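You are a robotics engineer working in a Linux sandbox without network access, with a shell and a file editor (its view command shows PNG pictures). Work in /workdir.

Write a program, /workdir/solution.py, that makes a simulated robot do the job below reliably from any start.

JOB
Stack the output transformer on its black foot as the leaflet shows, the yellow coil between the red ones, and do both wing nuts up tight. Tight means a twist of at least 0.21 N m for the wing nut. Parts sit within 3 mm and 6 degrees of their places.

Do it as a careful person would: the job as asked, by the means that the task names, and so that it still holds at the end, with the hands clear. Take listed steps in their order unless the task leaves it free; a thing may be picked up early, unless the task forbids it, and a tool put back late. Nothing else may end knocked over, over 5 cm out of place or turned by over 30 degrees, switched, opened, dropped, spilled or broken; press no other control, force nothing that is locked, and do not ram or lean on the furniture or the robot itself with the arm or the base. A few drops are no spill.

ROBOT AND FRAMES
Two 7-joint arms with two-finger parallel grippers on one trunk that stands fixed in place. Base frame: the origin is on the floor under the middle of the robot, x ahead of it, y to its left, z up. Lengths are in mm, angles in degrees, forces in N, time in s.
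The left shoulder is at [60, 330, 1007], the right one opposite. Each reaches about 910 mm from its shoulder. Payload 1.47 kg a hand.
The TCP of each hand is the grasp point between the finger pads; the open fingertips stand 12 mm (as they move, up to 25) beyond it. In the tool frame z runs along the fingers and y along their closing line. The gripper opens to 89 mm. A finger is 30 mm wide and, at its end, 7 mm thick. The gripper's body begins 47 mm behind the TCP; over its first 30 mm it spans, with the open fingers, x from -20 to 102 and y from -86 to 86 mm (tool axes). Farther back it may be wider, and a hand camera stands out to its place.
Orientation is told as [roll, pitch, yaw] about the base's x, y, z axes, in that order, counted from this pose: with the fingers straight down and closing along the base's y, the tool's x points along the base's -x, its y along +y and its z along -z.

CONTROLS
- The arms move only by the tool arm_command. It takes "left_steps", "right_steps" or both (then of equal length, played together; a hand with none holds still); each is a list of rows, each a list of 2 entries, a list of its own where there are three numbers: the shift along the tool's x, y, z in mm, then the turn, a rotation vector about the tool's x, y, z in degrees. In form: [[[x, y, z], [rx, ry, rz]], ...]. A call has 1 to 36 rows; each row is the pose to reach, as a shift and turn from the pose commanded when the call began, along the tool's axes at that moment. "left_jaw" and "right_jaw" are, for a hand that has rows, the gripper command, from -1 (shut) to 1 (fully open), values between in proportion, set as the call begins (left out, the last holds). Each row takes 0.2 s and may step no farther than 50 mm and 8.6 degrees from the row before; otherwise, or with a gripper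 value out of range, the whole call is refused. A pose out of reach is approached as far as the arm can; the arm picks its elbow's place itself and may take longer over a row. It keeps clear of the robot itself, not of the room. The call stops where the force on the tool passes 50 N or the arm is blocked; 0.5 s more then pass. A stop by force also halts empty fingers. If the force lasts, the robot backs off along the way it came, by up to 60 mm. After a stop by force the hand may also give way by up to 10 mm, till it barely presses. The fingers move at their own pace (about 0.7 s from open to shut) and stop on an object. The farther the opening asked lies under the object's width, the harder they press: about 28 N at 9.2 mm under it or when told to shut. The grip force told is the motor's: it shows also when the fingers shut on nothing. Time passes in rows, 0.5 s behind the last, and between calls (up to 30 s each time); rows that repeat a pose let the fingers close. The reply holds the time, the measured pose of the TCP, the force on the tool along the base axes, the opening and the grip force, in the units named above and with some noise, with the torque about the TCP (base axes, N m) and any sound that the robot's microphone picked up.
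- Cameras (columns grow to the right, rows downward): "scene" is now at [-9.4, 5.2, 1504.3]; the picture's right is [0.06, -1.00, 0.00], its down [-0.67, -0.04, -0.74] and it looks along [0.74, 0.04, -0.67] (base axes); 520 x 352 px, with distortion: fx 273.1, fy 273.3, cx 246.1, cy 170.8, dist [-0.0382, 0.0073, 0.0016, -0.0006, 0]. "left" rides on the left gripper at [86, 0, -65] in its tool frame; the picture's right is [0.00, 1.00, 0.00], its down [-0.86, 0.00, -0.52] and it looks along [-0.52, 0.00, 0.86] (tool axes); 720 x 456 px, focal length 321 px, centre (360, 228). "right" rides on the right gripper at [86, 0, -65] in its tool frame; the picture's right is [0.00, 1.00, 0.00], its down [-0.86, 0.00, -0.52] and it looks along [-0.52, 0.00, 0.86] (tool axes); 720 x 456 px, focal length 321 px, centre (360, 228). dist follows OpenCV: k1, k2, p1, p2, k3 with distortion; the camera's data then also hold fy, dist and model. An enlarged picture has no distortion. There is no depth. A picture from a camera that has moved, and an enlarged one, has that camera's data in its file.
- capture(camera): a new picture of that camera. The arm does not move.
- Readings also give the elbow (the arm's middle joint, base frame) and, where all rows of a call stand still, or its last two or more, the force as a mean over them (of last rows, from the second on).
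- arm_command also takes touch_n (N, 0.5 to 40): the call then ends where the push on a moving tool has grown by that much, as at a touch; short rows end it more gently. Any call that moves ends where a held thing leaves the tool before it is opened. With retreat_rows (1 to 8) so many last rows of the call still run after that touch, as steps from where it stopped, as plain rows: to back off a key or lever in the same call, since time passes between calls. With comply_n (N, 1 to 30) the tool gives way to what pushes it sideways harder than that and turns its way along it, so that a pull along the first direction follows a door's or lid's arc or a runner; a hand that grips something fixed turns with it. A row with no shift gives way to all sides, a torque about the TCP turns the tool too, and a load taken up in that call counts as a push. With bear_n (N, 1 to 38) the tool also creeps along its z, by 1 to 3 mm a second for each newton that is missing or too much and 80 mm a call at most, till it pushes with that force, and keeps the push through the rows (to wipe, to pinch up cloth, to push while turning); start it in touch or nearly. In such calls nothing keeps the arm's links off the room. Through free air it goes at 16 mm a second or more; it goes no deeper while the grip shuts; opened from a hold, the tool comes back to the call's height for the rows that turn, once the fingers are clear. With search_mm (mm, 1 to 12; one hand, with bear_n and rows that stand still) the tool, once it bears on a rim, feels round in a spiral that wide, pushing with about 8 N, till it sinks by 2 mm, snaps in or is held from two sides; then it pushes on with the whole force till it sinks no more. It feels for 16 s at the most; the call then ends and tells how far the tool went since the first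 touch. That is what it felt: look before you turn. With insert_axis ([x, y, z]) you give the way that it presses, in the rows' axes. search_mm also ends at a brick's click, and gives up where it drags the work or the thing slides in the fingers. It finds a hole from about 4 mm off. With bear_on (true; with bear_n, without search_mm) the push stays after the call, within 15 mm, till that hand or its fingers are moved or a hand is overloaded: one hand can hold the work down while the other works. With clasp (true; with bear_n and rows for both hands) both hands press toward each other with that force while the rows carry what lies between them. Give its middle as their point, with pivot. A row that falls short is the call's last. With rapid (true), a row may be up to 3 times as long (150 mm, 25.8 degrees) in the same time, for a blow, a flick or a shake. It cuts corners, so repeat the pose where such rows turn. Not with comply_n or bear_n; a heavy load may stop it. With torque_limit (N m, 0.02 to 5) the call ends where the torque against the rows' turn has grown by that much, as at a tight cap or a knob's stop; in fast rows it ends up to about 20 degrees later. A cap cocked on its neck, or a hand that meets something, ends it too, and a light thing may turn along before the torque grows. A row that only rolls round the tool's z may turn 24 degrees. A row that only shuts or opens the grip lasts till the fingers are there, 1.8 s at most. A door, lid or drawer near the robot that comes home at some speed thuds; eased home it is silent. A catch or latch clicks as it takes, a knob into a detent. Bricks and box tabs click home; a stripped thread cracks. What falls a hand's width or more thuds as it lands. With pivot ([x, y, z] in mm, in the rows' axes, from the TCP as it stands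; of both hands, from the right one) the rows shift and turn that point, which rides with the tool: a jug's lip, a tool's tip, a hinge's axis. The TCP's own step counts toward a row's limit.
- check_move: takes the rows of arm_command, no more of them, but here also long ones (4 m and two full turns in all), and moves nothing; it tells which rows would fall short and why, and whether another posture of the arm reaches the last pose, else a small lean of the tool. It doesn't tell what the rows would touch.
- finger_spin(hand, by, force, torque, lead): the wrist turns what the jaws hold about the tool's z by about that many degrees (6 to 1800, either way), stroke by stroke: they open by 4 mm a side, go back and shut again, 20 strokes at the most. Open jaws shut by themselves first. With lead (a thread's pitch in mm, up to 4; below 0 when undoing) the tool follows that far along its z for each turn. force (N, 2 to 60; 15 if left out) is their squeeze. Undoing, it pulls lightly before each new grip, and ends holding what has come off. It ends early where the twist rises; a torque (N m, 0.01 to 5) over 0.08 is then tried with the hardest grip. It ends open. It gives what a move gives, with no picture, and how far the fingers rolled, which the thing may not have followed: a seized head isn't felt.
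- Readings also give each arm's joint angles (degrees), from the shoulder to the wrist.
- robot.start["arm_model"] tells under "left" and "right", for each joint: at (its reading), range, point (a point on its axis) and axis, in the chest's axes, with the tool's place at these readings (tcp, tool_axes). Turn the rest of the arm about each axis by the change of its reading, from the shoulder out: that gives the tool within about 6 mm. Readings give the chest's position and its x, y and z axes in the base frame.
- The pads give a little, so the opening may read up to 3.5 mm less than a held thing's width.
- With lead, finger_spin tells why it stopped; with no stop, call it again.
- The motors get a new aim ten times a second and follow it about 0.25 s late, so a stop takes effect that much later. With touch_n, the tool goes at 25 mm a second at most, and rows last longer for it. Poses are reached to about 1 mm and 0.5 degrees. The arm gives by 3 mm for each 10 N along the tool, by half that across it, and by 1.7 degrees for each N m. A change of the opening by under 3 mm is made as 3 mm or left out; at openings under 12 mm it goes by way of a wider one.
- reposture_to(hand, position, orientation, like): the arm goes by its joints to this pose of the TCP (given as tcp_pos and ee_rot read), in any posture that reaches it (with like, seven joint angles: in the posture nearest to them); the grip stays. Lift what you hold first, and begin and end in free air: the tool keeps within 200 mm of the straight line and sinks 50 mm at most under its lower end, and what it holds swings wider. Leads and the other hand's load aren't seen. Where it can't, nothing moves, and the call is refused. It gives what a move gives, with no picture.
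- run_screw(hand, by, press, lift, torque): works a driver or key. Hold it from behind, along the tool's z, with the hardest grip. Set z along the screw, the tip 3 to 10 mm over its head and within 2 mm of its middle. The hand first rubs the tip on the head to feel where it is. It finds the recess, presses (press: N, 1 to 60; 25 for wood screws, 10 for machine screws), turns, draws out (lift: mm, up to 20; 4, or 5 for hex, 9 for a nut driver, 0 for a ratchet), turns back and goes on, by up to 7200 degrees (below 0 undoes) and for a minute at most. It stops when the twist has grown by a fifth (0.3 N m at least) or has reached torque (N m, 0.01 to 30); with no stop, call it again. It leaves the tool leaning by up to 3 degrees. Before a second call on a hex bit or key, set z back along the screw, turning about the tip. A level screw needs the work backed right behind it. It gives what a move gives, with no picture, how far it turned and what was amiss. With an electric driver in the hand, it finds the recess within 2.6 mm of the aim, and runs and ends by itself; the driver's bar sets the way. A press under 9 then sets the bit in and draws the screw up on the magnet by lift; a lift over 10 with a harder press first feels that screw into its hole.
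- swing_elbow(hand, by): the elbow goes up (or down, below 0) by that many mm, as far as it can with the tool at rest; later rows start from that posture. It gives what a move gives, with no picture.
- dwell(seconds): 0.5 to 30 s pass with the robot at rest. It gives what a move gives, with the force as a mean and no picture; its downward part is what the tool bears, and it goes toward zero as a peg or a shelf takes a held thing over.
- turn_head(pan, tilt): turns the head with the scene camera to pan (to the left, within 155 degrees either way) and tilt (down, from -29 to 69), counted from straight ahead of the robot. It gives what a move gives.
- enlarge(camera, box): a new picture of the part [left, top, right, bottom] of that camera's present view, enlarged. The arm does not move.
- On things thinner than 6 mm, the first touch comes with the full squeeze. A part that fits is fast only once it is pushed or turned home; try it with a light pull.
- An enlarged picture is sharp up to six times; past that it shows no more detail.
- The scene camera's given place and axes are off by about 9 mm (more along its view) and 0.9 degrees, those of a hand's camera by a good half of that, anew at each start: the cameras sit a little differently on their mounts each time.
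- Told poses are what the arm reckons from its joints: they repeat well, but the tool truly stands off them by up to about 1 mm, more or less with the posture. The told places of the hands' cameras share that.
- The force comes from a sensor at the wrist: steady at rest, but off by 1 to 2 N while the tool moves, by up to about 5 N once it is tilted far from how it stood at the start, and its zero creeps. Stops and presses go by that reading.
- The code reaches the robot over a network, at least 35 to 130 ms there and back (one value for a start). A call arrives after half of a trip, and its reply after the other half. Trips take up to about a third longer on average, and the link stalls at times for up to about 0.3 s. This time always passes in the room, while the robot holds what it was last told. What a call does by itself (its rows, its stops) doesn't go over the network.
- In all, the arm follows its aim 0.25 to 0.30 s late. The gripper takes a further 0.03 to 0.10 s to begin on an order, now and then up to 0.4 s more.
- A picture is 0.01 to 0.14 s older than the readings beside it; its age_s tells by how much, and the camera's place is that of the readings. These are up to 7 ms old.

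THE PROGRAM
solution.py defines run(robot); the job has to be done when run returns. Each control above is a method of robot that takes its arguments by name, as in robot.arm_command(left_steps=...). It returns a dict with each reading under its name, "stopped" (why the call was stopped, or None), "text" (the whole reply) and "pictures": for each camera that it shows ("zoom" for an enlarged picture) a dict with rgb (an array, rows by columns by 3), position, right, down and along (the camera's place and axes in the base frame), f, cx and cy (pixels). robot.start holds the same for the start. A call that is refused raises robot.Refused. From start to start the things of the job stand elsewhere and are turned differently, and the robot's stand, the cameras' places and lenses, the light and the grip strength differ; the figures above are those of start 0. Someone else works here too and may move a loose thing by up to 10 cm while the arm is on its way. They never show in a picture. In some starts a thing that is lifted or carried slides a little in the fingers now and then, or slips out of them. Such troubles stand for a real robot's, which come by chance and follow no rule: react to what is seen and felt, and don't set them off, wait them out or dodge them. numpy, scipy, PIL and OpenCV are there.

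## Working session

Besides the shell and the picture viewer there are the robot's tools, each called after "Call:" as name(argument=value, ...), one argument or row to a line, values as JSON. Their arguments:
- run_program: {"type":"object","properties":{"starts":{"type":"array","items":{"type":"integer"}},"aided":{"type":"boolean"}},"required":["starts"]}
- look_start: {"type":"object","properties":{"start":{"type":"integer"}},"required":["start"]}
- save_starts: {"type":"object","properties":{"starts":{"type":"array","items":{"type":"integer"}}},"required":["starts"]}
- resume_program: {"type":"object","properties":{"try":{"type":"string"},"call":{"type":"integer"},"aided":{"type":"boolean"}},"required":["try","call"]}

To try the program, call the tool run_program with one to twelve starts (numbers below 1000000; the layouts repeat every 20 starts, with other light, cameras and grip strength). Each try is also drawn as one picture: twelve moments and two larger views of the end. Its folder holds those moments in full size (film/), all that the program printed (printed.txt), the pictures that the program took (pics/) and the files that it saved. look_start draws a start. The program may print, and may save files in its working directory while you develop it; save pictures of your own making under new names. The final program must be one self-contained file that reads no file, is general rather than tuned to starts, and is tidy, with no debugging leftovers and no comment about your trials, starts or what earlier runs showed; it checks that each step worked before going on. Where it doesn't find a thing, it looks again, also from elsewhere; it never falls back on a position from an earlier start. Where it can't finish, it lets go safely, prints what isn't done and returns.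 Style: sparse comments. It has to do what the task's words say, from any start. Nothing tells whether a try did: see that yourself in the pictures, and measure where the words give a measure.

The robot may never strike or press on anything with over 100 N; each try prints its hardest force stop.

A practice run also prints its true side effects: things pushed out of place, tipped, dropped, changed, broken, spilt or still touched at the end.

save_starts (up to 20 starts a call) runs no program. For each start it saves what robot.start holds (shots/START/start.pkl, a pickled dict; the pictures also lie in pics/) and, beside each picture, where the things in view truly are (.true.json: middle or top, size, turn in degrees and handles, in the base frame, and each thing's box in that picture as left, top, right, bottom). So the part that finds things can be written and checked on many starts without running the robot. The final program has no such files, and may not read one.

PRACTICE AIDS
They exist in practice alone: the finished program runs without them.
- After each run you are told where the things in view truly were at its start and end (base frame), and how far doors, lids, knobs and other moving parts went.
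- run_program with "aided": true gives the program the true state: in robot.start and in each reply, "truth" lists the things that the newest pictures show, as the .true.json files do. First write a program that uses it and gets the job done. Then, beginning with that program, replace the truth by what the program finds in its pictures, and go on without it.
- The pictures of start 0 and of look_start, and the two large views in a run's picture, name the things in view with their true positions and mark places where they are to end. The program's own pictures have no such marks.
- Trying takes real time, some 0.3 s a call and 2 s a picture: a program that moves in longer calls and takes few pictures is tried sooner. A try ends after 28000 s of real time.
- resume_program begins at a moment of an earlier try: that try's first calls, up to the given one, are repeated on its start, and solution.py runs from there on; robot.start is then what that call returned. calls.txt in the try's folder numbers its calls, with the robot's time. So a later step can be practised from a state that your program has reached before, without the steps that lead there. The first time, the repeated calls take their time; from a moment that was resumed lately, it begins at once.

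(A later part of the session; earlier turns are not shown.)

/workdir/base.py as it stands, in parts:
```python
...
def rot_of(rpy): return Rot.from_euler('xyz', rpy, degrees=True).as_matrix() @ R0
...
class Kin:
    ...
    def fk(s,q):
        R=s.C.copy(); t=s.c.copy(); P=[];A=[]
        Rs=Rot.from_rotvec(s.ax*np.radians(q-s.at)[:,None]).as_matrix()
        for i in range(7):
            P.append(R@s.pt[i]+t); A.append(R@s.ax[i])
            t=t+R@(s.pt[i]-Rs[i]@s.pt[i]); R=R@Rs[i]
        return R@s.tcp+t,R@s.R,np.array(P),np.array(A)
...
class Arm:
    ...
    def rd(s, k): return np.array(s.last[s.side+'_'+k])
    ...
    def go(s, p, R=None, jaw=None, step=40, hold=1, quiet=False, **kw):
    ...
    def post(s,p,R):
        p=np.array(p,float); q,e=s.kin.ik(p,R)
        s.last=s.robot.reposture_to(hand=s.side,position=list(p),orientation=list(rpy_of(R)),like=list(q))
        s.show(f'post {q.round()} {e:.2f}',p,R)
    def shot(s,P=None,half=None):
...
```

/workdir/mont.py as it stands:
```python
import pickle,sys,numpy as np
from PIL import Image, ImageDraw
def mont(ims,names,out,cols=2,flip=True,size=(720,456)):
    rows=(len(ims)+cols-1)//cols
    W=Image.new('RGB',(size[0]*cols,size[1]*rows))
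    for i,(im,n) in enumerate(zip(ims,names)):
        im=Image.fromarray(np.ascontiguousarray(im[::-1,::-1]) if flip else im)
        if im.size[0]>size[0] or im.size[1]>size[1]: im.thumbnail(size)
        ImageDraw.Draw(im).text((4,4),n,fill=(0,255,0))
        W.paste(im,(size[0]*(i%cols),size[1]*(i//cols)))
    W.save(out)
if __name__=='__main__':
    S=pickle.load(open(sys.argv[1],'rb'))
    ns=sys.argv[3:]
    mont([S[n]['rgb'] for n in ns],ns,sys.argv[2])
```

View /workdir/pics/m1.png

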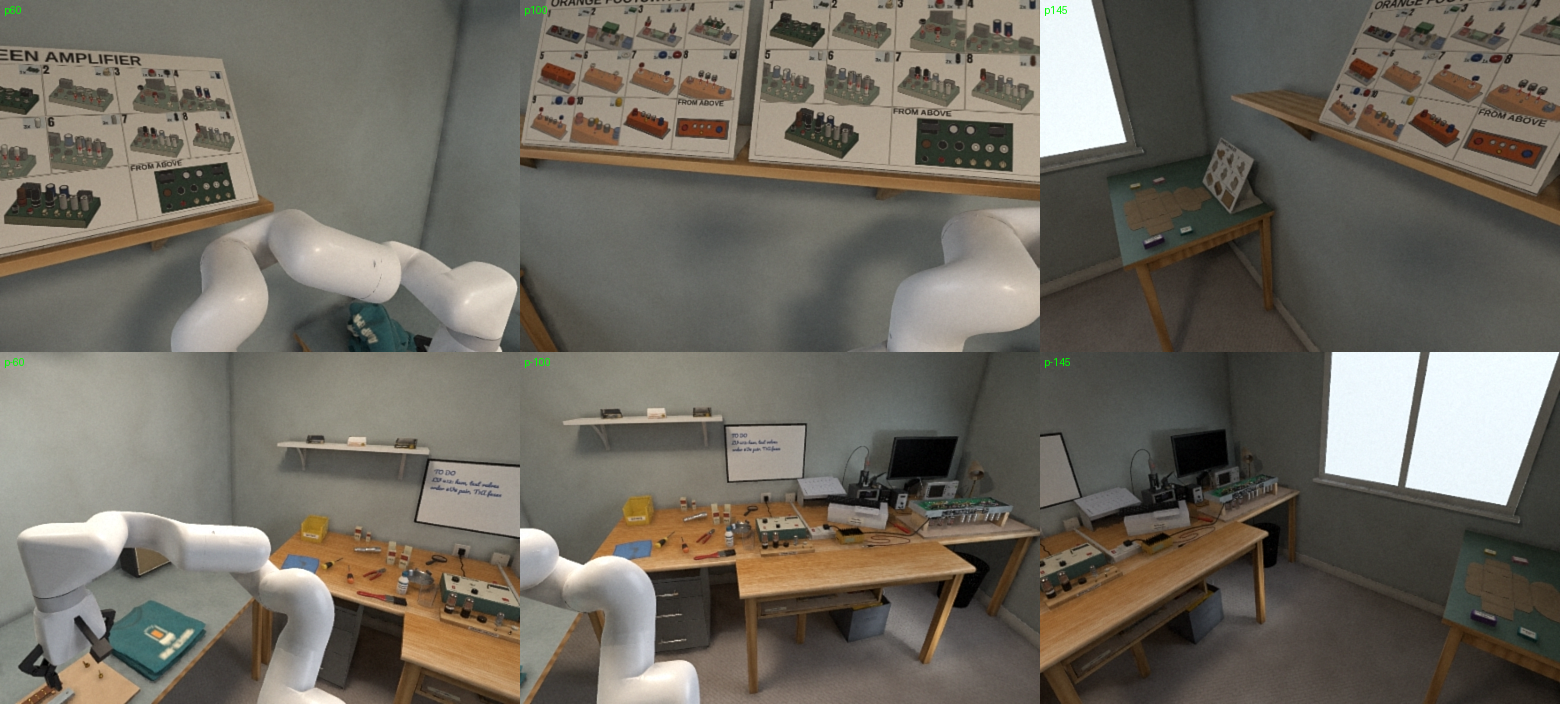

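```bash
cd /workdir; cat > t2.py <<'E'
from base import *
S=pickle.load(open('runs/007_start0/S.pkl','rb')); S4=pickle.load(open('runs/004_start0/S.pkl','rb'))
def ray(pic,u,v):
    K=np.array([[pic['f'],0,pic['cx']],[0,pic.get('fy',pic['f']),pic['cy']],[0,0,1]])
    x,y=cv2.undistortPoints(np.array([[[u,v]]],float),K,pic.get('dist',np.zeros(5)))[0,0]
    d=pic['along']+x*pic['right']+y*pic['down']; return pic['position'],d/np.linalg.norm(d)
def tri(rays):
    A=sum(np.eye(3)-np.outer(d,d) for o,d in rays); b=sum((np.eye(3)-np.outer(d,d))@o for o,d in rays); return np.linalg.solve(A,b)
print('end corner',tri([ray(S['p60'],273,203),ray(S4['side89'],720-264,456-78)]))
for k,u,v in [('p60',273,203),('p60',0,263),('p100',0,153),('p100',519,187),('p145',192,97),('p145',519,215)]:
    o,d=ray(S[k],u,v); print(k,[ (o+d*(z-o[2])/d[2]).round() for z in (1280,1320,1350)])
for s in range(20):
    st=pickle.load(open(f'shots/{s}/start.pkl','rb')); k=Kin(st,'left'); p,R,P,A=k.fk(np.array(st['left_joint angles']))
    print(s,'elbow',P[3].round(),'housing',(P[3]+A[3]*90).round(),'wrist',P[4].round(),'tcp',p.round())
p,R,P,A=k.fk(np.array([52.9,-14.2,-40.4,123.6,-7.0,69.5,-130.1])); print('blocked',P[3].round(),(P[3]+A[3]*90).round())
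E
python3 t2.py; python3 - <<'E'
from base import *
from PIL import Image
S4=pickle.load(open('/workdir/runs/004_start0/S.pkl','rb'));S=pickle.load(open('/workdir/runs/007_start0/S.pkl','rb'))
W=Image.new('RGB',(1500,600))
W.paste(Image.fromarray(S4['side89']['rgb'][::-1,::-1][:200,:330].copy()).resize((660,400),Image.BICUBIC),(0,0))
W.paste(Image.fromarray(S['p60']['rgb'][150:350,130:410].copy()).resize((840,600),Image.BICUBIC),(660,0))
W.save('/workdir/pics/m1.png')
E
```

```text
end corner [ 276.31  546.81 1322.78]
p60 [array([ 354.,  645., 1280.]), array([ 295.,  563., 1320.]), array([ 250.,  502., 1350.])]
p60 [array([-216.,  652., 1280.]), array([-191.,  570., 1320.]), array([-173.,  508., 1350.])]
p100 [array([-875.,  635., 1280.]), array([-756.,  551., 1320.]), array([-667.,  489., 1350.])]
p100 [array([ 340.,  659., 1280.]), array([ 268.,  572., 1320.]), array([ 214.,  506., 1350.])]
p145 [array([-1545.,   666.,  1280.]), array([-1332.,   571.,  1320.]), array([-1171.,   499.,  1350.])]
p145 [array([-226.,  648., 1280.]), array([-220.,  555., 1320.]), array([-215.,  486., 1350.])]
0 elbow [  92.  362. 1301.] housing [ 120.  446. 1289.] wrist [ 418.  245. 1243.] tcp [488. 217. 996.]
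1 elbow [  70.  285. 1301.] housing [   9.  350. 1313.] wrist [ 319.  526. 1247.] tcp [ 372.  581. 1000.]
2 elbow [  76.  331. 1304.] housing [ 120.  409. 1302.] wrist [ 381.  158. 1292.] tcp [ 447.  120. 1045.]
3 elbow [ -26.  226. 1272.] housing [ -86.  292. 1279.] wrist [ 234.  462. 1281.] tcp [ 289.  514. 1034.]
4 elbow [  98.  185. 1264.] housing [  18.  214. 1293.] wrist [ 255.  446. 1439.] tcp [ 289.  515. 1192.]
5 elbow [  33.  348. 1303.] housing [  68.  431. 1301.] wrist [ 356.  212. 1295.] tcp [ 426.  182. 1048.]
6 elbow [  54.  160. 1251.] housing [ -18.  205. 1281.] wrist [ 251.  448. 1292.] tcp [ 289.  514. 1045.]
7 elbow [ 102.  309. 1301.] housing [ 141.  391. 1301.] wrist [ 415.  160. 1246.] tcp [482. 127. 999.]
8 elbow [ -24.  224. 1272.] housing [ -85.  290. 1279.] wrist [ 234.  462. 1275.] tcp [ 289.  514. 1029.]
9 elbow [ 249.  205. 1200.] housing [ 184.  199. 1261.] wrist [ 359.  506. 1342.] tcp [ 372.  581. 1096.]
10 elbow [ 151.  218. 1267.] housing [  81.  257. 1309.] wrist [ 338.  513. 1301.] tcp [ 372.  582. 1054.]
11 elbow [ -26.  226. 1272.] housing [ -87.  292. 1279.] wrist [ 234.  462. 1277.] tcp [ 289.  514. 1030.]
12 elbow [ 250.  203. 1198.] housing [ 185.  198. 1259.] wrist [ 359.  506. 1337.] tcp [ 372.  581. 1090.]
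13 elbow [ 164.  161. 1229.] housing [  84.  165. 1269.] wrist [ 270.  441. 1412.] tcp [ 290.  514. 1165.]
14 elbow [ -27.  226. 1272.] housing [ -87.  292. 1278.] wrist [ 233.  462. 1280.] tcp [ 289.  514. 1034.]
15 elbow [  24.  181. 1262.] housing [ -45.  234. 1284.] wrist [ 244.  453. 1292.] tcp [ 288.  514. 1045.]
16 elbow [  78.  319. 1304.] housing [ 122.  398. 1304.] wrist [ 384.  147. 1301.] tcp [ 450.  110. 1054.]
17 elbow [  37.  347. 1303.] housing [  73.  430. 1301.] wrist [ 358.  206. 1316.] tcp [ 428.  175. 1069.]
18 elbow [  87.  266. 1296.] housing [  24.  327. 1316.] wrist [ 323.  522. 1256.] tcp [ 372.  581. 1009.]
19 elbow [ -19.  353. 1293.] housing [  21.  433. 1298.] wrist [ 290.  194. 1346.] tcp [ 357.  161. 1099.]
blocked [  68.  377. 1301.] [  88.  463. 1287.]
```

View /workdir/pics/m1.png

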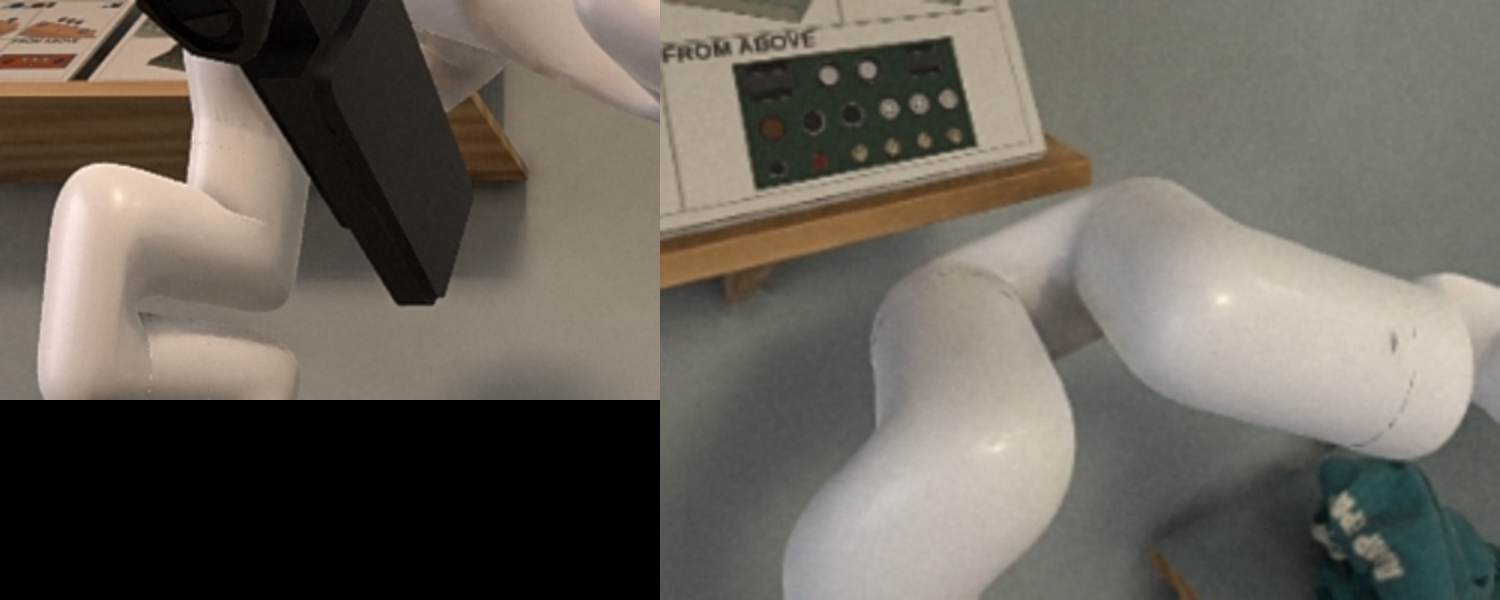

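```bash
cd /workdir
cat > vis.py <<'E'
import numpy as np, cv2
from scipy.spatial.transform import Rotation as Rot
def turn(v): return Rot.from_rotvec(v, degrees=True).as_matrix()
def turn_of(R): return Rot.from_matrix(R).as_rotvec(degrees=True)
def pose(p=(0,0,0), R=None):
    T=np.eye(4); T[:3,3]=p
    if R is not None: T[:3,:3]=R
    return T
def flat(x,y,z,yaw=0.): return pose((x,y,z),turn([0,0,yaw]))
def nudge(d): return pose(d[:3],turn(d[3:]))
inv=np.linalg.inv
def apply(T,P): return P@T[:3,:3].T+T[:3,3]
def unit(v): return v/np.linalg.norm(v,axis=-1,keepdims=True)
MOUNT=pose((86,0,-65),np.array([[0,-.856,-.517],[1,0,0],[0,-.517,.856]]))
MOUNT[:3,:3]=Rot.from_matrix(MOUNT[:3,:3]).as_matrix()

class Shape:
    """Edge points with tangents, and boxes that hide what is behind them."""
    def __init__(s): s.rows=[]; s.boxes=[]; s.rods=[]
    def line(s,a,b,n,radius=0.):
        a,b=np.array(a,float),np.array(b,float)
        for t in (np.arange(n)+.5)/n: s.rows.append(np.r_[a+t*(b-a),unit(b-a),radius])
    def ring(s,x,y,z,r,n):
        for a in (np.arange(n)+.5)*2*np.pi/n: s.rows.append([x+r*np.cos(a),y+r*np.sin(a),z,-np.sin(a),np.cos(a),0,0])
    def rect(s,x,a,b,z,na,nb,cut=1.):
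        for k in (-1,1):
            s.line((x-a+cut,k*b,z),(x+a-cut,k*b,z),na); s.line((x+k*a,cut-b,z),(x+k*a,b-cut,z),nb)
    def posts(s,x,a,b,z0,z1,n):
        for i in (-1,1):
            for k in (-1,1): s.line((x+i*a,k*b,z0),(x+i*a,k*b,z1),n)
    def rod(s,x,y,r,z0,z1,n):
        for k in (-1,1): s.line((x,y,z0),(x,y,z1),n,k*r)
    def box(s,lo,hi): s.boxes.append([lo,hi])
    def round(s,x,y,r,z0,z1): s.rods.append([x,y,r,z0,z1])
    def done(s):
        r=np.array(s.rows,float); s.P,s.T,s.r=r[:,:3],r[:,3:6],r[:,6]
        s.boxes=np.array(s.boxes,float).reshape(-1,2,3); s.rods=np.array(s.rods,float).reshape(-1,5); return s
    def hides(s,T,eye,P,grow):
        Ti=inv(T); o=apply(Ti,eye); d=apply(Ti,P)-o; d[abs(d)<1e-9]=1e-9
        out=np.zeros(len(P),bool)
        for lo,hi in s.boxes:
            a,b=(lo-grow-o)/d,(hi+grow-o)/d
            out|=np.maximum(np.minimum(a,b).max(1),0)<np.minimum(np.maximum(a,b).min(1),1)
        for x,y,r,z0,z1 in s.rods:
            e=o[:2]-(x,y); A=(d[:,:2]**2).sum(1); B=d[:,:2]@e/A
            h=np.sqrt(np.maximum(B*B-(e@e-(r+grow)**2)/A,0))
            a,b=(z0-grow-o[2])/d[:,2],(z1+grow-o[2])/d[:,2]
            out|=np.maximum(np.maximum(-B-h,np.minimum(a,b)),0)<np.minimum(np.minimum(-B+h,np.maximum(a,b)),1)
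        return out

class View:
    def __init__(s,pic,mount):
        s.rgb=pic['rgb']; s.f,s.c=pic['f'],np.array([pic['cx'],pic['cy']])
        s.told=pose(pic['position'],Rot.from_matrix(np.array([pic['right'],pic['down'],pic['along']]).T).as_matrix())
        s.tool=s.told@inv(MOUNT); s.mount=mount; s.soft={}
        s.size=np.array(s.rgb.shape[1::-1])
    @property
    def cam(s): return s.told@nudge(s.mount)
    def project(s,P):
        Q=apply(inv(s.cam),P); return s.c+s.f*Q[...,:2]/np.maximum(Q[...,2:],1),Q[...,2]
    def sample(s,uv,blur):
        blur=min((.8,1.6,3.2,6.4),key=lambda b:abs(np.log(b/blur)))
        if blur not in s.soft: s.soft[blur]=cv2.GaussianBlur(s.rgb.astype('f4'),(0,0),blur)
        m=(uv-.5).astype('f4').reshape(-1,uv.shape[-2],2)
        out=[cv2.remap(s.soft[blur],m[i:i+30000],None,cv2.INTER_LINEAR,borderMode=cv2.BORDER_REPLICATE) for i in range(0,len(m),30000)]
        return np.concatenate(out).reshape(*uv.shape[:-1],3)

def outline(shape,T,eye,k=slice(None)):
    P=apply(T,shape.P[k]); D=shape.T[k]@T[:3,:3].T
    return P+shape.r[k,None]*unit(np.cross(D,P-eye)+1e-9),D

def visible(view,shape,T,others=()):
    eye=view.cam[:3,3]; P,D=outline(shape,T,eye); uv,z=view.project(P)
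    ok=(z>15)&(uv>4).all(1)&(uv<view.size-4).all(1)&(np.linalg.norm(np.cross(D,unit(P-eye)),axis=1)>.2)
    ok&=~shape.hides(T,eye,P,-.2)
    for other,To,grow in others: ok&=~other.hides(To,eye,P,grow)
    k=np.flatnonzero(ok); t=unit(view.project(P[k]+.1*D[k])[0]-uv[k])
    return k,uv[k],t,z[k]

def edges(view,shape,T,reach,others=()):
    """For each visible model point, the picture's edge nearby, within reach (mm)."""
    k,uv,t,z=visible(view,shape,T,others); n=t[:,::-1]*(1,-1)
    if len(k)==0: return k,uv,n,0
    scale=view.f/z; step=np.maximum(reach*scale/10,.4)
    s=np.arange(-12,13)[None,:]*step[:,None]
    along=np.linspace(-1,1,5)[None,:]*np.maximum(.35*scale,1.5)[:,None]
    at=uv[:,None,None]+s[:,None,:,None]*n[:,None,None]+along[:,:,None,None]*t[:,None,None]
    blur=max(np.median(step),.8)
    prof=np.sqrt(view.sample(at,blur).mean(1)+4)
    g=np.linalg.norm(prof[:,2:]-prof[:,:-2],axis=2)/(2*step[:,None])*max(blur,1.2)
    peak=(g[:,1:-1]>=g[:,:-2])&(g[:,1:-1]>g[:,2:])
    worth=np.sqrt(g[:,1:-1])*peak*np.exp(-.5*(np.arange(-10,11)/7)**2)
    j=worth.argmax(1)+1; i=np.arange(len(k)); a,b,c=g[i,j-1],g[i,j],g[i,j+1]
    off=(j-11+.5*(a-c)/np.minimum(a-2*b+c,-1e-6))*step
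    good=(worth.max(1)>0)&(b>.06)
    return k[good],(uv+off[:,None]*n)[good],n[good],len(k)

def misses(view,shape,T,k,uv,n):
    at,z=view.project(outline(shape,T,view.cam[:3,3],k)[0])
    return ((at-uv)*n).sum(1)*z/view.f

def score(view,shape,T,tries,blur_mm,others=()):
    """How well the picture's edges bear out each of the poses tried (near T)."""
    k,uv,t,z=visible(view,shape,T,others)
    if len(k)<6: return np.zeros(len(tries))
    blur=max(blur_mm*view.f/np.median(z),.8)
    P,D=outline(shape,T,view.cam[:3,3],k); M=tries@inv(T)
    P=np.einsum('aij,nj->ani',M[:,:3,:3],P)+M[:,None,:3,3]; D=np.einsum('aij,nj->ani',M[:,:3,:3],D)
    uv=view.project(P)[0]; n=unit(view.project(P+.1*D)[0]-uv+1e-9)[...,::-1]*(blur,-blur)
    g=np.linalg.norm(np.sqrt(view.sample(uv+n,blur)+4)-np.sqrt(view.sample(uv-n,blur)+4),axis=-1)
    return (g/(g+.7)).mean(1)

def grid(*axes):
    d=np.stack(np.meshgrid(*axes,indexing='ij'),-1).reshape(-1,6)
    T=np.tile(np.eye(4),(len(d),1,1)); T[:,:3,3]=d[:,:3]; T[:,:3,:3]=turn(d[:,3:]); return T

def draw(view,shape,T,others=(),im=None,col=(0,255,0)):
    im=(255*(view.rgb/255.)**.7).astype('u1') if im is None else im
    k,uv,t,z=visible(view,shape,T,others)
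    for p,d in zip(uv-.5,t): cv2.line(im,tuple(((p-2*d)*16).round().astype(int)),tuple(((p+2*d)*16).round().astype(int)),col,1,cv2.LINE_AA,4)
    return im
E
cat > models.py <<'E'
from vis import *
DIM=dict(
 foot=dict(w=40,t=3,px=42.2,py=16.2,pz=10,pw=1.5,sx=54,sr=3,sz=103,tr=2.3),
 core=dict(a=38.1,b=12.7,h=50.8,c=12.7,o=25.4,y=12.7),
 bar=dict(a=38.1,b=12.7,h=12.7),
 coil=dict(a=24.7,b=27,h=12,ia=13.2,ib=13.1),
 chan=dict(a=67,b=16.5,h=12,hx=54,hr=3.7),
 strip=dict(a=67,b=17,h=3,hx=54,hr=3.7,px=18,py=9,pz=10,pr=2.3),
 collar=dict(r=8,i=3.4,h=14),
 nut=dict(r=7,i=3.3,h=10,t=1.4,x0=7,z0=2.5,x1=12,z1=4.5,x2=16.5,z2=11,x3=16,z3=16.5,x4=12.5,z4=17.5,x5=7,z5=11))
def foot(w,t,px,py,pz,pw,sx,sr,sz,tr):
    s=Shape(); s.rect(0,px,py,pz,16,6,2); s.rect(0,px-pw,py-pw,pz,8,3,3)
    for k in (-1,1):
        s.line((-34,k*w,t),(34,k*w,t),12); s.line((-px+2,k*py,t),(px-2,k*py,t),8)
        s.rod(k*sx,0,sr,10,sz-20,20); s.ring(k*sx,0,sz,tr,12); s.round(k*sx,0,sr,0,sz-1); s.round(k*sx,0,5.5,0,7.5)
    s.box((-75,-40,0),(75,40,t)); s.box((-px,-py,0),(px,py,pz)); return s.done()
def core(a,b,h,c,o,y):
    s=Shape()
    for x,w,n in ((0,c,8),((a+o)/2,(a-o)/2,4),(-(a+o)/2,(a-o)/2,4)):
        s.rect(x,w,b,h,n,8); s.posts(x,w,b,y+2,h-2,6); s.box((x-w,-b,0),(x+w,b,h))
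    for i in (-1,1):
        for k in (-1,1): s.line((i*(c+1),k*b,y),(i*(o-1),k*b,y),3)
    s.box((-a,-b,0),(a,b,y)); return s.done()
def bar(a,b,h):
    s=Shape(); s.rect(0,a,b,h,20,10); s.rect(0,a,b,0,8,5); s.posts(0,a,b,1,h-1,3); s.box((-a,-b,0),(a,b,h)); return s.done()
def coil(a,b,h,ia,ib):
    s=Shape(); s.rect(0,a,b,h,12,12,5.5); s.rect(0,ia,ib,h,10,10); s.rect(0,a,b,0,5,5,6)
    s.box((-a,-b,0),(a,b,h)); return s.done()
def chan(a,b,h,hx,hr):
    s=Shape(); s.rect(0,a,b,h,28,10); s.box((-a,-b,0),(a,b,h))
    for k in (-1,1): s.ring(k*hx,0,h,hr,16); s.line((-a+2,k*b,0),(a-2,k*b,0),10)
    return s.done()
def strip(a,b,h,hx,hr,px,py,pz,pr):
    s=Shape(); s.rect(0,a,b,h,28,10); s.rect(0,a,b,0,10,5); s.box((-a,-b,0),(a,b,h))
    for k in (-1,1):
        s.ring(k*hx,0,h,hr,16)
        for x in (-px,0,px): s.ring(x,k*py,pz,pr,6); s.round(x,k*py,pr,h,pz)
    return s.done()
def collar(r,i,h):
    s=Shape(); s.ring(0,0,h,r,32); s.ring(0,0,h,i,20); s.ring(0,0,0,r,24); s.rod(0,0,r,1,h-1,5); s.round(0,0,r,0,h); return s.done()
def nut(r,i,h,t,**w):
    s=Shape(); s.ring(0,0,h,r,32); s.ring(0,0,h,i,20); s.ring(0,0,0,r,24); s.rod(0,0,r,1,h-1,4); s.round(0,0,r,0,h)
    pts=[(w['x%d'%j],w['z%d'%j]) for j in range(6)]
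    for e in (-1,1):
        for k in (-1,1):
            for (x0,z0),(x1,z1),n in zip(pts,pts[1:],(2,3,3,2,4)): s.line((e*x0,k*t,z0),(e*x1,k*t,z1),n)
        for xa,xb,za,zb in ((6,10,3.5,11),(9,12.5,4.8,14),(12,15.7,10,16.3)):
            s.box((min(e*xa,e*xb),-t,za),(max(e*xa,e*xb),t,zb))
    return s.done()
def tip_z(w): return 12+13*(1-(w/88.7)**2)
def fingers(w):
    s=Shape(); s.line((0,0,0),(1,0,0),1); z=tip_z(w)
    for k in (-1,1):
        for x,y0,y1,za,zb in ((15.5,0,7.5,z-45,z),(9,0,14,z-45,z-7),(16,0,26,z-90,z-38)):
            ys=sorted((k*(w/2+y0),k*(w/2+y1))); s.box((-x,ys[0],za),(x,ys[1],zb))
    return s.done()
def make(kind,d=None): return globals()[kind](**(d or DIM[kind]))
E
cat > ba.py <<'E'
import pickle,sys,json
from models import *
from mont import mont
np.set_printoptions(precision=2,suppress=True,linewidth=200)
S=pickle.load(open('runs/005_start0/S.pkl','rb'))
mounts=dict(left=np.zeros(6),right=np.zeros(6))
PARTS=dict(foot=('foot',696,-50,757,-90),core=('core',756,170,757,-90),bar=('bar',656,170,765,-90),r1=('coil',624,305,757,-90),r2=('coil',706,305,757,-90),y=('coil',788,305,757,-90),
 chan=('chan',711,-260,762,-90),strip=('strip',781,-260,765,-90),col=('collar',641,-290,757,0),n1=('nut',691,-410,757,-20),n2=('nut',771,-410,757,10))
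T={n:flat(*v[1:]) for n,v in PARTS.items()}
obs=[]
for k,p in S.items():
    if '_' not in k: continue
    n=k.split('_')[1]; n='foot' if n in('all','s1','s2') else n
    v=View(p,mounts[p['side']]); v.side=p['side']; v.name=k; v.w=float(p['w']); obs.append((v,n))
def others(v,n):
    return [(fingers(v.w),v.tool,2.)]+[(make(PARTS[m][0]),T[m],1.) for m in T if m!=n and np.linalg.norm(T[m][:3,3]-T[n][:3,3])<130]
# coarse mount offset
for side in mounts:
    best=None
    g=grid(np.arange(-9,9.1,1.5),np.arange(-9,9.1,1.5),np.arange(-9,9.1,1.5),[0],[0],[0]); tot=0
    for v,n in obs:
        if v.side!=side or n in('col','n1','n2'): continue
        tries=v.told@inv(g)@inv(v.told)@T[n]
        tot=tot+score(v,make(PARTS[n][0]),T[n],tries,1.,others(v,n))
    mounts[side][:3]=g[tot.argmax()][:3,3]; print(side,mounts[side])
def solve(reaches,dims,view_sd=0):
    keys=[(kind,d) for kind in DIM for d in DIM[kind]] if dims else []
    names=list(T); N=12+4*len(names)+len(keys)+6*len(stations)
    for reach in reaches:
        H=np.zeros((N,N)); b=np.zeros(N); allr=[]
        for v,n in obs:
            kind=PARTS[n][0]; sh=make(kind); st=v.name.split('_')[0]; E=stations[st]
            v.told=v.told0@nudge(E)
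            k,uv,nn,cnt=edges(v,sh,T[n],reach,others(v,n))
            if len(k)<5: continue
            r=misses(v,sh,T[n],k,uv,nn); J=[];idx=[]
            for i in range(6):
                v.mount[i]+=.01; c=(misses(v,sh,T[n],k,uv,nn)-r)/.01; v.mount[i]-=.01; J+=[c,c]; idx+=[i+6*(v.side=='right'),N-6*len(stations)+6*list(stations).index(st)+i]
            for j,i in enumerate((0,1,2,5)):
                d=np.zeros(6);d[i]=.01; J.append((misses(v,sh,T[n]@nudge(d),k,uv,nn)-r)/.01); idx.append(12+4*names.index(n)+j)
            for j,(kk,d) in enumerate(keys):
                if kk==kind:
                    D=dict(DIM[kind]);D[d]+=.01; J.append((misses(v,make(kind,D),T[n],k,uv,nn)-r)/.01); idx.append(12+4*len(names)+j)
            J=np.array(J).T; c=max(reach/3,.1); w=1/(1+(r/c)**2)**2/.15**2
            H[np.ix_(idx,idx)]+=J.T@(J*w[:,None]); b[idx]+=J.T@(w*r); allr.append(r); v.stat=(cnt,len(k),(abs(r)<.2).sum(),np.median(abs(r)))
        pr=np.r_[np.full(12+4*len(names),1e-2),np.full(len(keys),4.),np.tile(1/np.array([.25]*3+[.05]*3)**2*(1 if view_sd else 1e6),len(stations))]
        b[N-6*len(stations):]+=pr[N-6*len(stations):]*np.concatenate(list(stations.values()))
        x=-np.linalg.solve(H+np.diag(pr),b)
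        mounts['left']+=x[:6]; mounts['right']+=x[6:12]
        for j,n in enumerate(names):
            d=x[12+4*j:16+4*j]; T[n]=T[n]@nudge(np.r_[d[:3],0,0,d[3]])
        for j,(kk,d) in enumerate(keys): DIM[kk][d]+=x[12+4*len(names)+j]
        for j,st in enumerate(stations): stations[st]+=x[N-6*len(stations)+6*j:][:6]
        r=np.concatenate(allr); print(reach,len(r),np.median(abs(r)).round(3),mounts['left'],mounts['right'])
stations={v.name.split('_')[0]:np.zeros(6) for v,n in obs}
for v,n in obs: v.told0=v.told.copy()
solve([3,2,2,1.5,1.5],False); solve([1.5,1.2,1,1,.8,.6,.6,.5,.5],True,1)
for n in T: print(n,T[n][:3,3],turn_of(T[n][:3,:3])[2].round(2))
for k in DIM: print(k,{a:round(float(b),2) for a,b in DIM[k].items()})
print('station rms',np.array(list(stations.values())).std(0))
pickle.dump((mounts,T,DIM,stations),open('ba.pkl','wb'))
pickle.dump({v.name:dict(rgb=draw(v,make(PARTS[n][0]),T[n],others(v,n))) for v,n in obs},open('ov.pkl','wb'))
print(' '.join(f'{v.name}:{v.stat[2]}/{v.stat[0]}' for v,n in obs if hasattr(v,'stat')))
E
time python3 ba.py
```

```text
left [1.5 0.  9.  0.  0.  0. ]
right [-3.  -4.5 -7.5  0.   0.   0. ]
3 6609 0.55 [ 1.91 -1.4   9.77 -0.37 -0.18  0.2 ] [-2.68 -3.05 -7.38  0.34 -0.   -0.07]
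2 6610 0.223 [ 2.13 -1.48  9.75 -0.42 -0.26  0.18] [-2.6  -2.64 -7.23  0.46  0.02 -0.05]
2 6608 0.175 [ 2.24 -1.46  9.73 -0.43 -0.3   0.15] [-2.47 -2.48 -7.2   0.51 -0.01 -0.01]
1.5 6605 0.152 [ 2.25 -1.4   9.72 -0.42 -0.3   0.14] [-2.43 -2.4  -7.22  0.53 -0.02 -0.  ]
1.5 6600 0.15 [ 2.26 -1.38  9.7  -0.42 -0.3   0.13] [-2.39 -2.38 -7.24  0.54 -0.03  0.  ]
1.5 6600 0.149 [ 2.58 -0.92 12.55 -0.44 -0.48  0.45] [-2.33 -1.98 -5.57  0.51 -0.03  0.05]
1.2 6582 0.062 [ 2.39 -0.6  13.87 -0.46 -0.44  0.44] [-2.17 -1.71 -4.85  0.51 -0.07  0.11]
1 6573 0.052 [ 2.32 -0.45 14.52 -0.46 -0.43  0.42] [-2.08 -1.57 -4.44  0.51 -0.09  0.15]
1 6573 0.048 [ 2.3  -0.36 14.97 -0.47 -0.42  0.43] [-2.05 -1.45 -4.1   0.51 -0.09  0.15]
0.8 6572 0.048 [ 2.31 -0.39 14.87 -0.47 -0.43  0.42] [-2.05 -1.43 -4.08  0.51 -0.1   0.16]
0.6 6576 0.044 [ 2.41 -0.55 14.3  -0.48 -0.45  0.44] [-2.05 -1.48 -4.28  0.51 -0.1   0.16]
0.6 6576 0.042 [ 2.47 -0.68 13.83 -0.48 -0.46  0.45] [-2.07 -1.54 -4.45  0.51 -0.09  0.15]
0.5 6576 0.04 [ 2.54 -0.8  13.23 -0.48 -0.47  0.48] [-2.08 -1.61 -4.7   0.51 -0.09  0.15]
0.5 6575 0.039 [ 2.57 -0.88 12.79 -0.47 -0.48  0.49] [-2.09 -1.67 -4.9   0.51 -0.09  0.15]
foot [696.13 -49.78 759.79] -90.02
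core [754.42 170.53 756.7 ] -90.0
bar [656.65 170.55 765.97] -90.06
r1 [625.29 305.7  757.8 ] -90.05
r2 [705.62 305.62 757.69] -90.08
y [785.88 305.51 757.69] -90.07
chan [ 711.28 -259.77  764.01] -90.01
strip [ 780.   -259.77  767.12] -90.03
col [ 642.58 -289.15  759.24] 3.21
n1 [ 691.6  -410.08  758.8 ] -20.1
n2 [ 770.02 -410.12  758.84] 10.07
foot {'w': 39.13, 't': 3.44, 'px': 41.26, 'py': 15.81, 'pz': 10.5, 'pw': 1.35, 'sx': 53.02, 'sr': 2.91, 'sz': 101.2, 'tr': 1.94}
core {'a': 37.07, 'b': 12.12, 'h': 50.45, 'c': 12.28, 'o': 24.95, 'y': 13.06}
bar {'a': 37.1, 'b': 12.05, 'h': 12.16}
coil {'a': 24.22, 'b': 26.46, 'h': 11.83, 'ia': 12.96, 'ib': 12.78}
chan {'a': 65.53, 'b': 16.12, 'h': 11.64, 'hx': 52.99, 'hr': 3.66}
strip {'a': 65.69, 'b': 16.56, 'h': 3.54, 'hx': 53.11, 'hr': 3.61, 'px': 17.67, 'py': 8.83, 'pz': 10.21, 'pr': 2.15}
collar {'r': 7.88, 'i': 3.43, 'h': 13.69}
nut {'r': 6.67, 'i': 3.24, 'h': 8.77, 't': 1.24, 'x0': 7.04, 'z0': 2.44, 'x1': 11.62, 'z1': 3.8, 'x2': 16.09, 'z2': 10.66, 'x3': 15.17, 'z3': 16.5, 'x4': 10.76, 'z4': 16.98, 'x5': 7.07, 'z5': 11.25}
station rms [0.14 0.15 0.19 0.03 0.02 0.02]
foot0_all:127/144 foot0_s1:87/89 foot0_s2:22/22 foot1_all:113/178 foot1_s1:25/26 foot1_s2:24/25 foot2_all:133/147 foot2_s1:22/22 foot2_s2:88/91 foot3_all:124/174 foot3_s1:13/13 foot3_s2:18/18 foot4_all:106/160 foot4_s1:22/22 foot4_s2:23/23 foot6_all:124/178 foot6_s1:39/40 foot6_s2:37/40 chan0_chan:84/86 chan0_strip:117/139 chan0_col:75/75 chan1_chan:117/118 chan1_strip:117/154 chan1_col:68/75 chan2_chan:77/86 chan2_strip:131/139 chan2_col:70/75 chan3_chan:102/118 chan3_strip:143/156 chan3_col:75/75 chan4_chan:114/118 chan4_strip:138/151 chan4_col:68/69 nut0_n1:104/107 nut0_n2:105/107 nut1_n1:100/107 nut1_n2:95/100 nut2_n1:101/101 nut2_n2:105/106 nut3_n1:89/101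 nut3_n2:100/105 nut4_n1:107/109 nut4_n2:105/110 core0_core:137/140 core0_bar:71/71 core1_core:93/102 core1_bar:61/61 core2_core:107/134 core2_bar:73/74 core3_core:83/102 core3_bar:52/71 core4_core:83/94 core4_bar:66/74 core5_core:127/143 core5_bar:77/77 coil0_r1:77/77 coil0_r2:95/98 coil0_y:97/98 coil1_r1:87/98 coil1_r2:92/93 coil1_y:96/98 coil2_r1:93/93 coil2_r2:93/93 coil2_y:50/50 coil3_r1:87/98 coil3_r2:76/98 coil3_y:89/93 coil4_r1:62/63 coil4_r2:96/98 coil4_y:97/98
real	0m19.509s
user	0m18.313s
sys	0m1.330s
```

```bash
cd /workdir; python3 - <<'E'
s=open('ba.py').read()
s=s.replace("N=12+4*len(names)+len(keys)+6*len(stations)","N=12+4*len(names)+len(keys)+2+6*len(stations)")
s=s.replace("v.told=v.told0@nudge(E)","v.told=v.told0@nudge(E); v.f=v.f0*(1+F[v.side]/100)")
s=s.replace("            J=np.array(J).T;","            v.f*=1.0001; J.append((misses(v,sh,T[n],k,uv,nn)-r)/.01); v.f/=1.0001; idx.append(N-6*len(stations)-2+(v.side=='right'))\n            J=np.array(J).T;")
s=s.replace("np.full(len(keys),4.),","np.full(len(keys),.5),[1e-2 if dims and FREEF else 1e8]*2,")
s=s.replace("        x=-np.linalg.solve","""        for j,n in enumerate(names):
            i=12+4*j; pr[i:i+2]=1/.1**2; b[i:i+2]+=pr[i:i+2]*(T[n][:3,:3].T@(T[n][:3,3]-PARTS[n][1:4]))[:2]
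        x=-np.linalg.solve""")
s=s.replace("        r=np.concatenate(allr);","        F['left']+=x[N-6*len(stations)-2]; F['right']+=x[N-6*len(stations)-1]\n        r=np.concatenate(allr); print(np.array(list(F.values())),end=' ');")
s=s.replace("v.told0=v.told.copy()","v.told0=v.told.copy(); v.f0=v.f\nF=dict(left=0.,right=0.); FREEF=int(sys.argv[1])")
s=s.replace("[1.5,1.2,1,1,.8,.6,.6,.5,.5]","[1.5,1.2,1,1,.8,.6,.6,.5,.5,.5,.5]")
s=s[:s.index("print(' '.join(f'{v.name}")]
open('ba.py','w').write(s)
E
python3 ba.py 0 | tail -21; python3 ba.py 1 | tail -21
```

```text
[0. 0.] 0.5 6600 0.039 [ 2.47 -2.   10.69 -0.48 -0.44  0.46] [-2.25 -2.26 -7.28  0.51 -0.08  0.13]
foot [696.11 -49.9  760.75] -90.0
core [755.91 170.18 755.  ] -89.97
bar [655.85 170.08 763.81] -90.05
r1 [623.97 305.11 755.78] -90.01
r2 [705.99 305.1  755.67] -90.03
y [787.92 305.05 755.67] -90.02
chan [ 711.03 -259.98  762.72] -89.99
strip [ 781.04 -259.95  765.87] -89.99
col [ 641.06 -289.93  757.87] 3.61
n1 [ 691.03 -410.    757.84] -20.08
n2 [ 771.01 -410.    757.87] 10.08
foot {'w': 39.85, 't': 0.64, 'px': 42.02, 'py': 16.1, 'pz': 7.8, 'pw': 1.37, 'sx': 54.0, 'sr': 2.96, 'sz': 100.17, 'tr': 1.98}
core {'a': 37.94, 'b': 12.41, 'h': 50.87, 'c': 12.56, 'o': 25.55, 'y': 12.62}
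bar {'a': 37.91, 'b': 12.32, 'h': 12.46}
coil {'a': 24.72, 'b': 27.02, 'h': 12.09, 'ia': 13.23, 'ib': 13.05}
chan {'a': 66.76, 'b': 16.42, 'h': 11.86, 'hx': 53.98, 'hr': 3.73}
strip {'a': 66.92, 'b': 16.88, 'h': 3.6, 'hx': 54.12, 'hr': 3.68, 'px': 18.0, 'py': 8.99, 'pz': 10.39, 'pr': 2.19}
collar {'r': 8.03, 'i': 3.5, 'h': 13.94}
nut {'r': 6.8, 'i': 3.3, 'h': 8.95, 't': 1.25, 'x0': 7.15, 'z0': 2.48, 'x1': 11.85, 'z1': 3.87, 'x2': 16.42, 'z2': 10.88, 'x3': 15.48, 'z3': 16.84, 'x4': 11.0, 'z4': 17.33, 'x5': 8.02, 'z5': 12.77}
station rms [0.26 0.15 0.17 0.03 0.03 0.02]
[0.12 0.13] 0.5 6602 0.039 [ 2.48 -2.06 10.55 -0.49 -0.44  0.46] [-2.26 -2.31 -7.45  0.5  -0.08  0.13]
foot [696.11 -49.9  760.66] -90.0
core [755.91 170.18 754.96] -89.97
bar [655.85 170.08 763.77] -90.05
r1 [623.97 305.11 755.75] -90.01
r2 [705.99 305.1  755.65] -90.03
y [787.92 305.05 755.65] -90.01
chan [ 711.03 -259.98  762.68] -89.98
strip [ 781.03 -259.95  765.8 ] -90.0
col [ 641.06 -289.93  757.81] 3.66
n1 [ 691.03 -410.    757.78] -20.09
n2 [ 771.01 -410.    757.81] 10.08
foot {'w': 39.84, 't': 0.62, 'px': 42.02, 'py': 16.1, 'pz': 7.79, 'pw': 1.37, 'sx': 54.01, 'sr': 2.96, 'sz': 100.18, 'tr': 1.98}
core {'a': 37.94, 'b': 12.41, 'h': 50.87, 'c': 12.56, 'o': 25.55, 'y': 12.61}
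bar {'a': 37.92, 'b': 12.32, 'h': 12.46}
coil {'a': 24.72, 'b': 27.01, 'h': 12.08, 'ia': 13.23, 'ib': 13.05}
chan {'a': 66.75, 'b': 16.42, 'h': 11.85, 'hx': 53.98, 'hr': 3.72}
strip {'a': 66.91, 'b': 16.87, 'h': 3.61, 'hx': 54.12, 'hr': 3.68, 'px': 18.0, 'py': 8.99, 'pz': 10.4, 'pr': 2.19}
collar {'r': 8.03, 'i': 3.5, 'h': 13.94}
nut {'r': 6.8, 'i': 3.3, 'h': 8.95, 't': 1.25, 'x0': 7.15, 'z0': 2.48, 'x1': 11.85, 'z1': 3.87, 'x2': 16.43, 'z2': 10.88, 'x3': 15.48, 'z3': 16.84, 'x4': 11.0, 'z4': 17.33, 'x5': 8.02, 'z5': 12.76}
station rms [0.26 0.15 0.17 0.03 0.03 0.02]
```

```bash
cd /workdir
cat base.py > solution.py; cat >> solution.py <<'E'
def run(robot):
    L, R = Arm(robot,'left'), Arm(robot,'right')
    S={'scene':robot.start['pictures']['scene']}
    for A,y in ((L,250),(R,-250)):
        A.go([520,y,np.clip(A.p[2],1020,1100)],hold=0)
    for A,y in ((L,150),(R,-250)):
        A.post([690,y,985],rot_of([0,20,180])); print(A.rd('elbow'))
        A.go(A.p,A.R,quiet=True)
        S[A.side+'_survey']=A.shot()
    for A,P,p,yaws in ((L,[656,170,775],[665,170,865],(180,270,90)),(R,[696,-50,770],[690,-50,895],(180,90,270))):
        for i,yaw in enumerate(yaws):
            if i==2: A.go(p,rot_of([0,0,180]),hold=0,quiet=True)
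            A.go(p,rot_of([0,0,yaw]))
            S[f'{A.side}_cal{i}']=A.shot(P,95 if A is R else 70)
        for k,box in enumerate(([130,270,290,371],[430,270,590,371])):
            pic=robot.enlarge(camera=A.side,box=box)['pictures']['zoom']; pic['w']=A.rd('gripper_width'); pic['p']=A.p; S[f'{A.side}_fin{k}']=pic
        A.go(np.add(p,[0,0,10]),rot_of([0,20,yaw]) if A is L else rot_of([0,-20,yaw]))
        S[f'{A.side}_cal3']=A.shot(P,95 if A is R else 70)
        if A is L: A.go([560,280,980],rot_of([0,0,90])); print(A.rd('elbow'))
    print([l for l in R.last['text'].split('\n') if 'so far' in l or 'leant' in l])
    pickle.dump(S,open('S.pkl','wb'))
E
```

```text
(no output)
```

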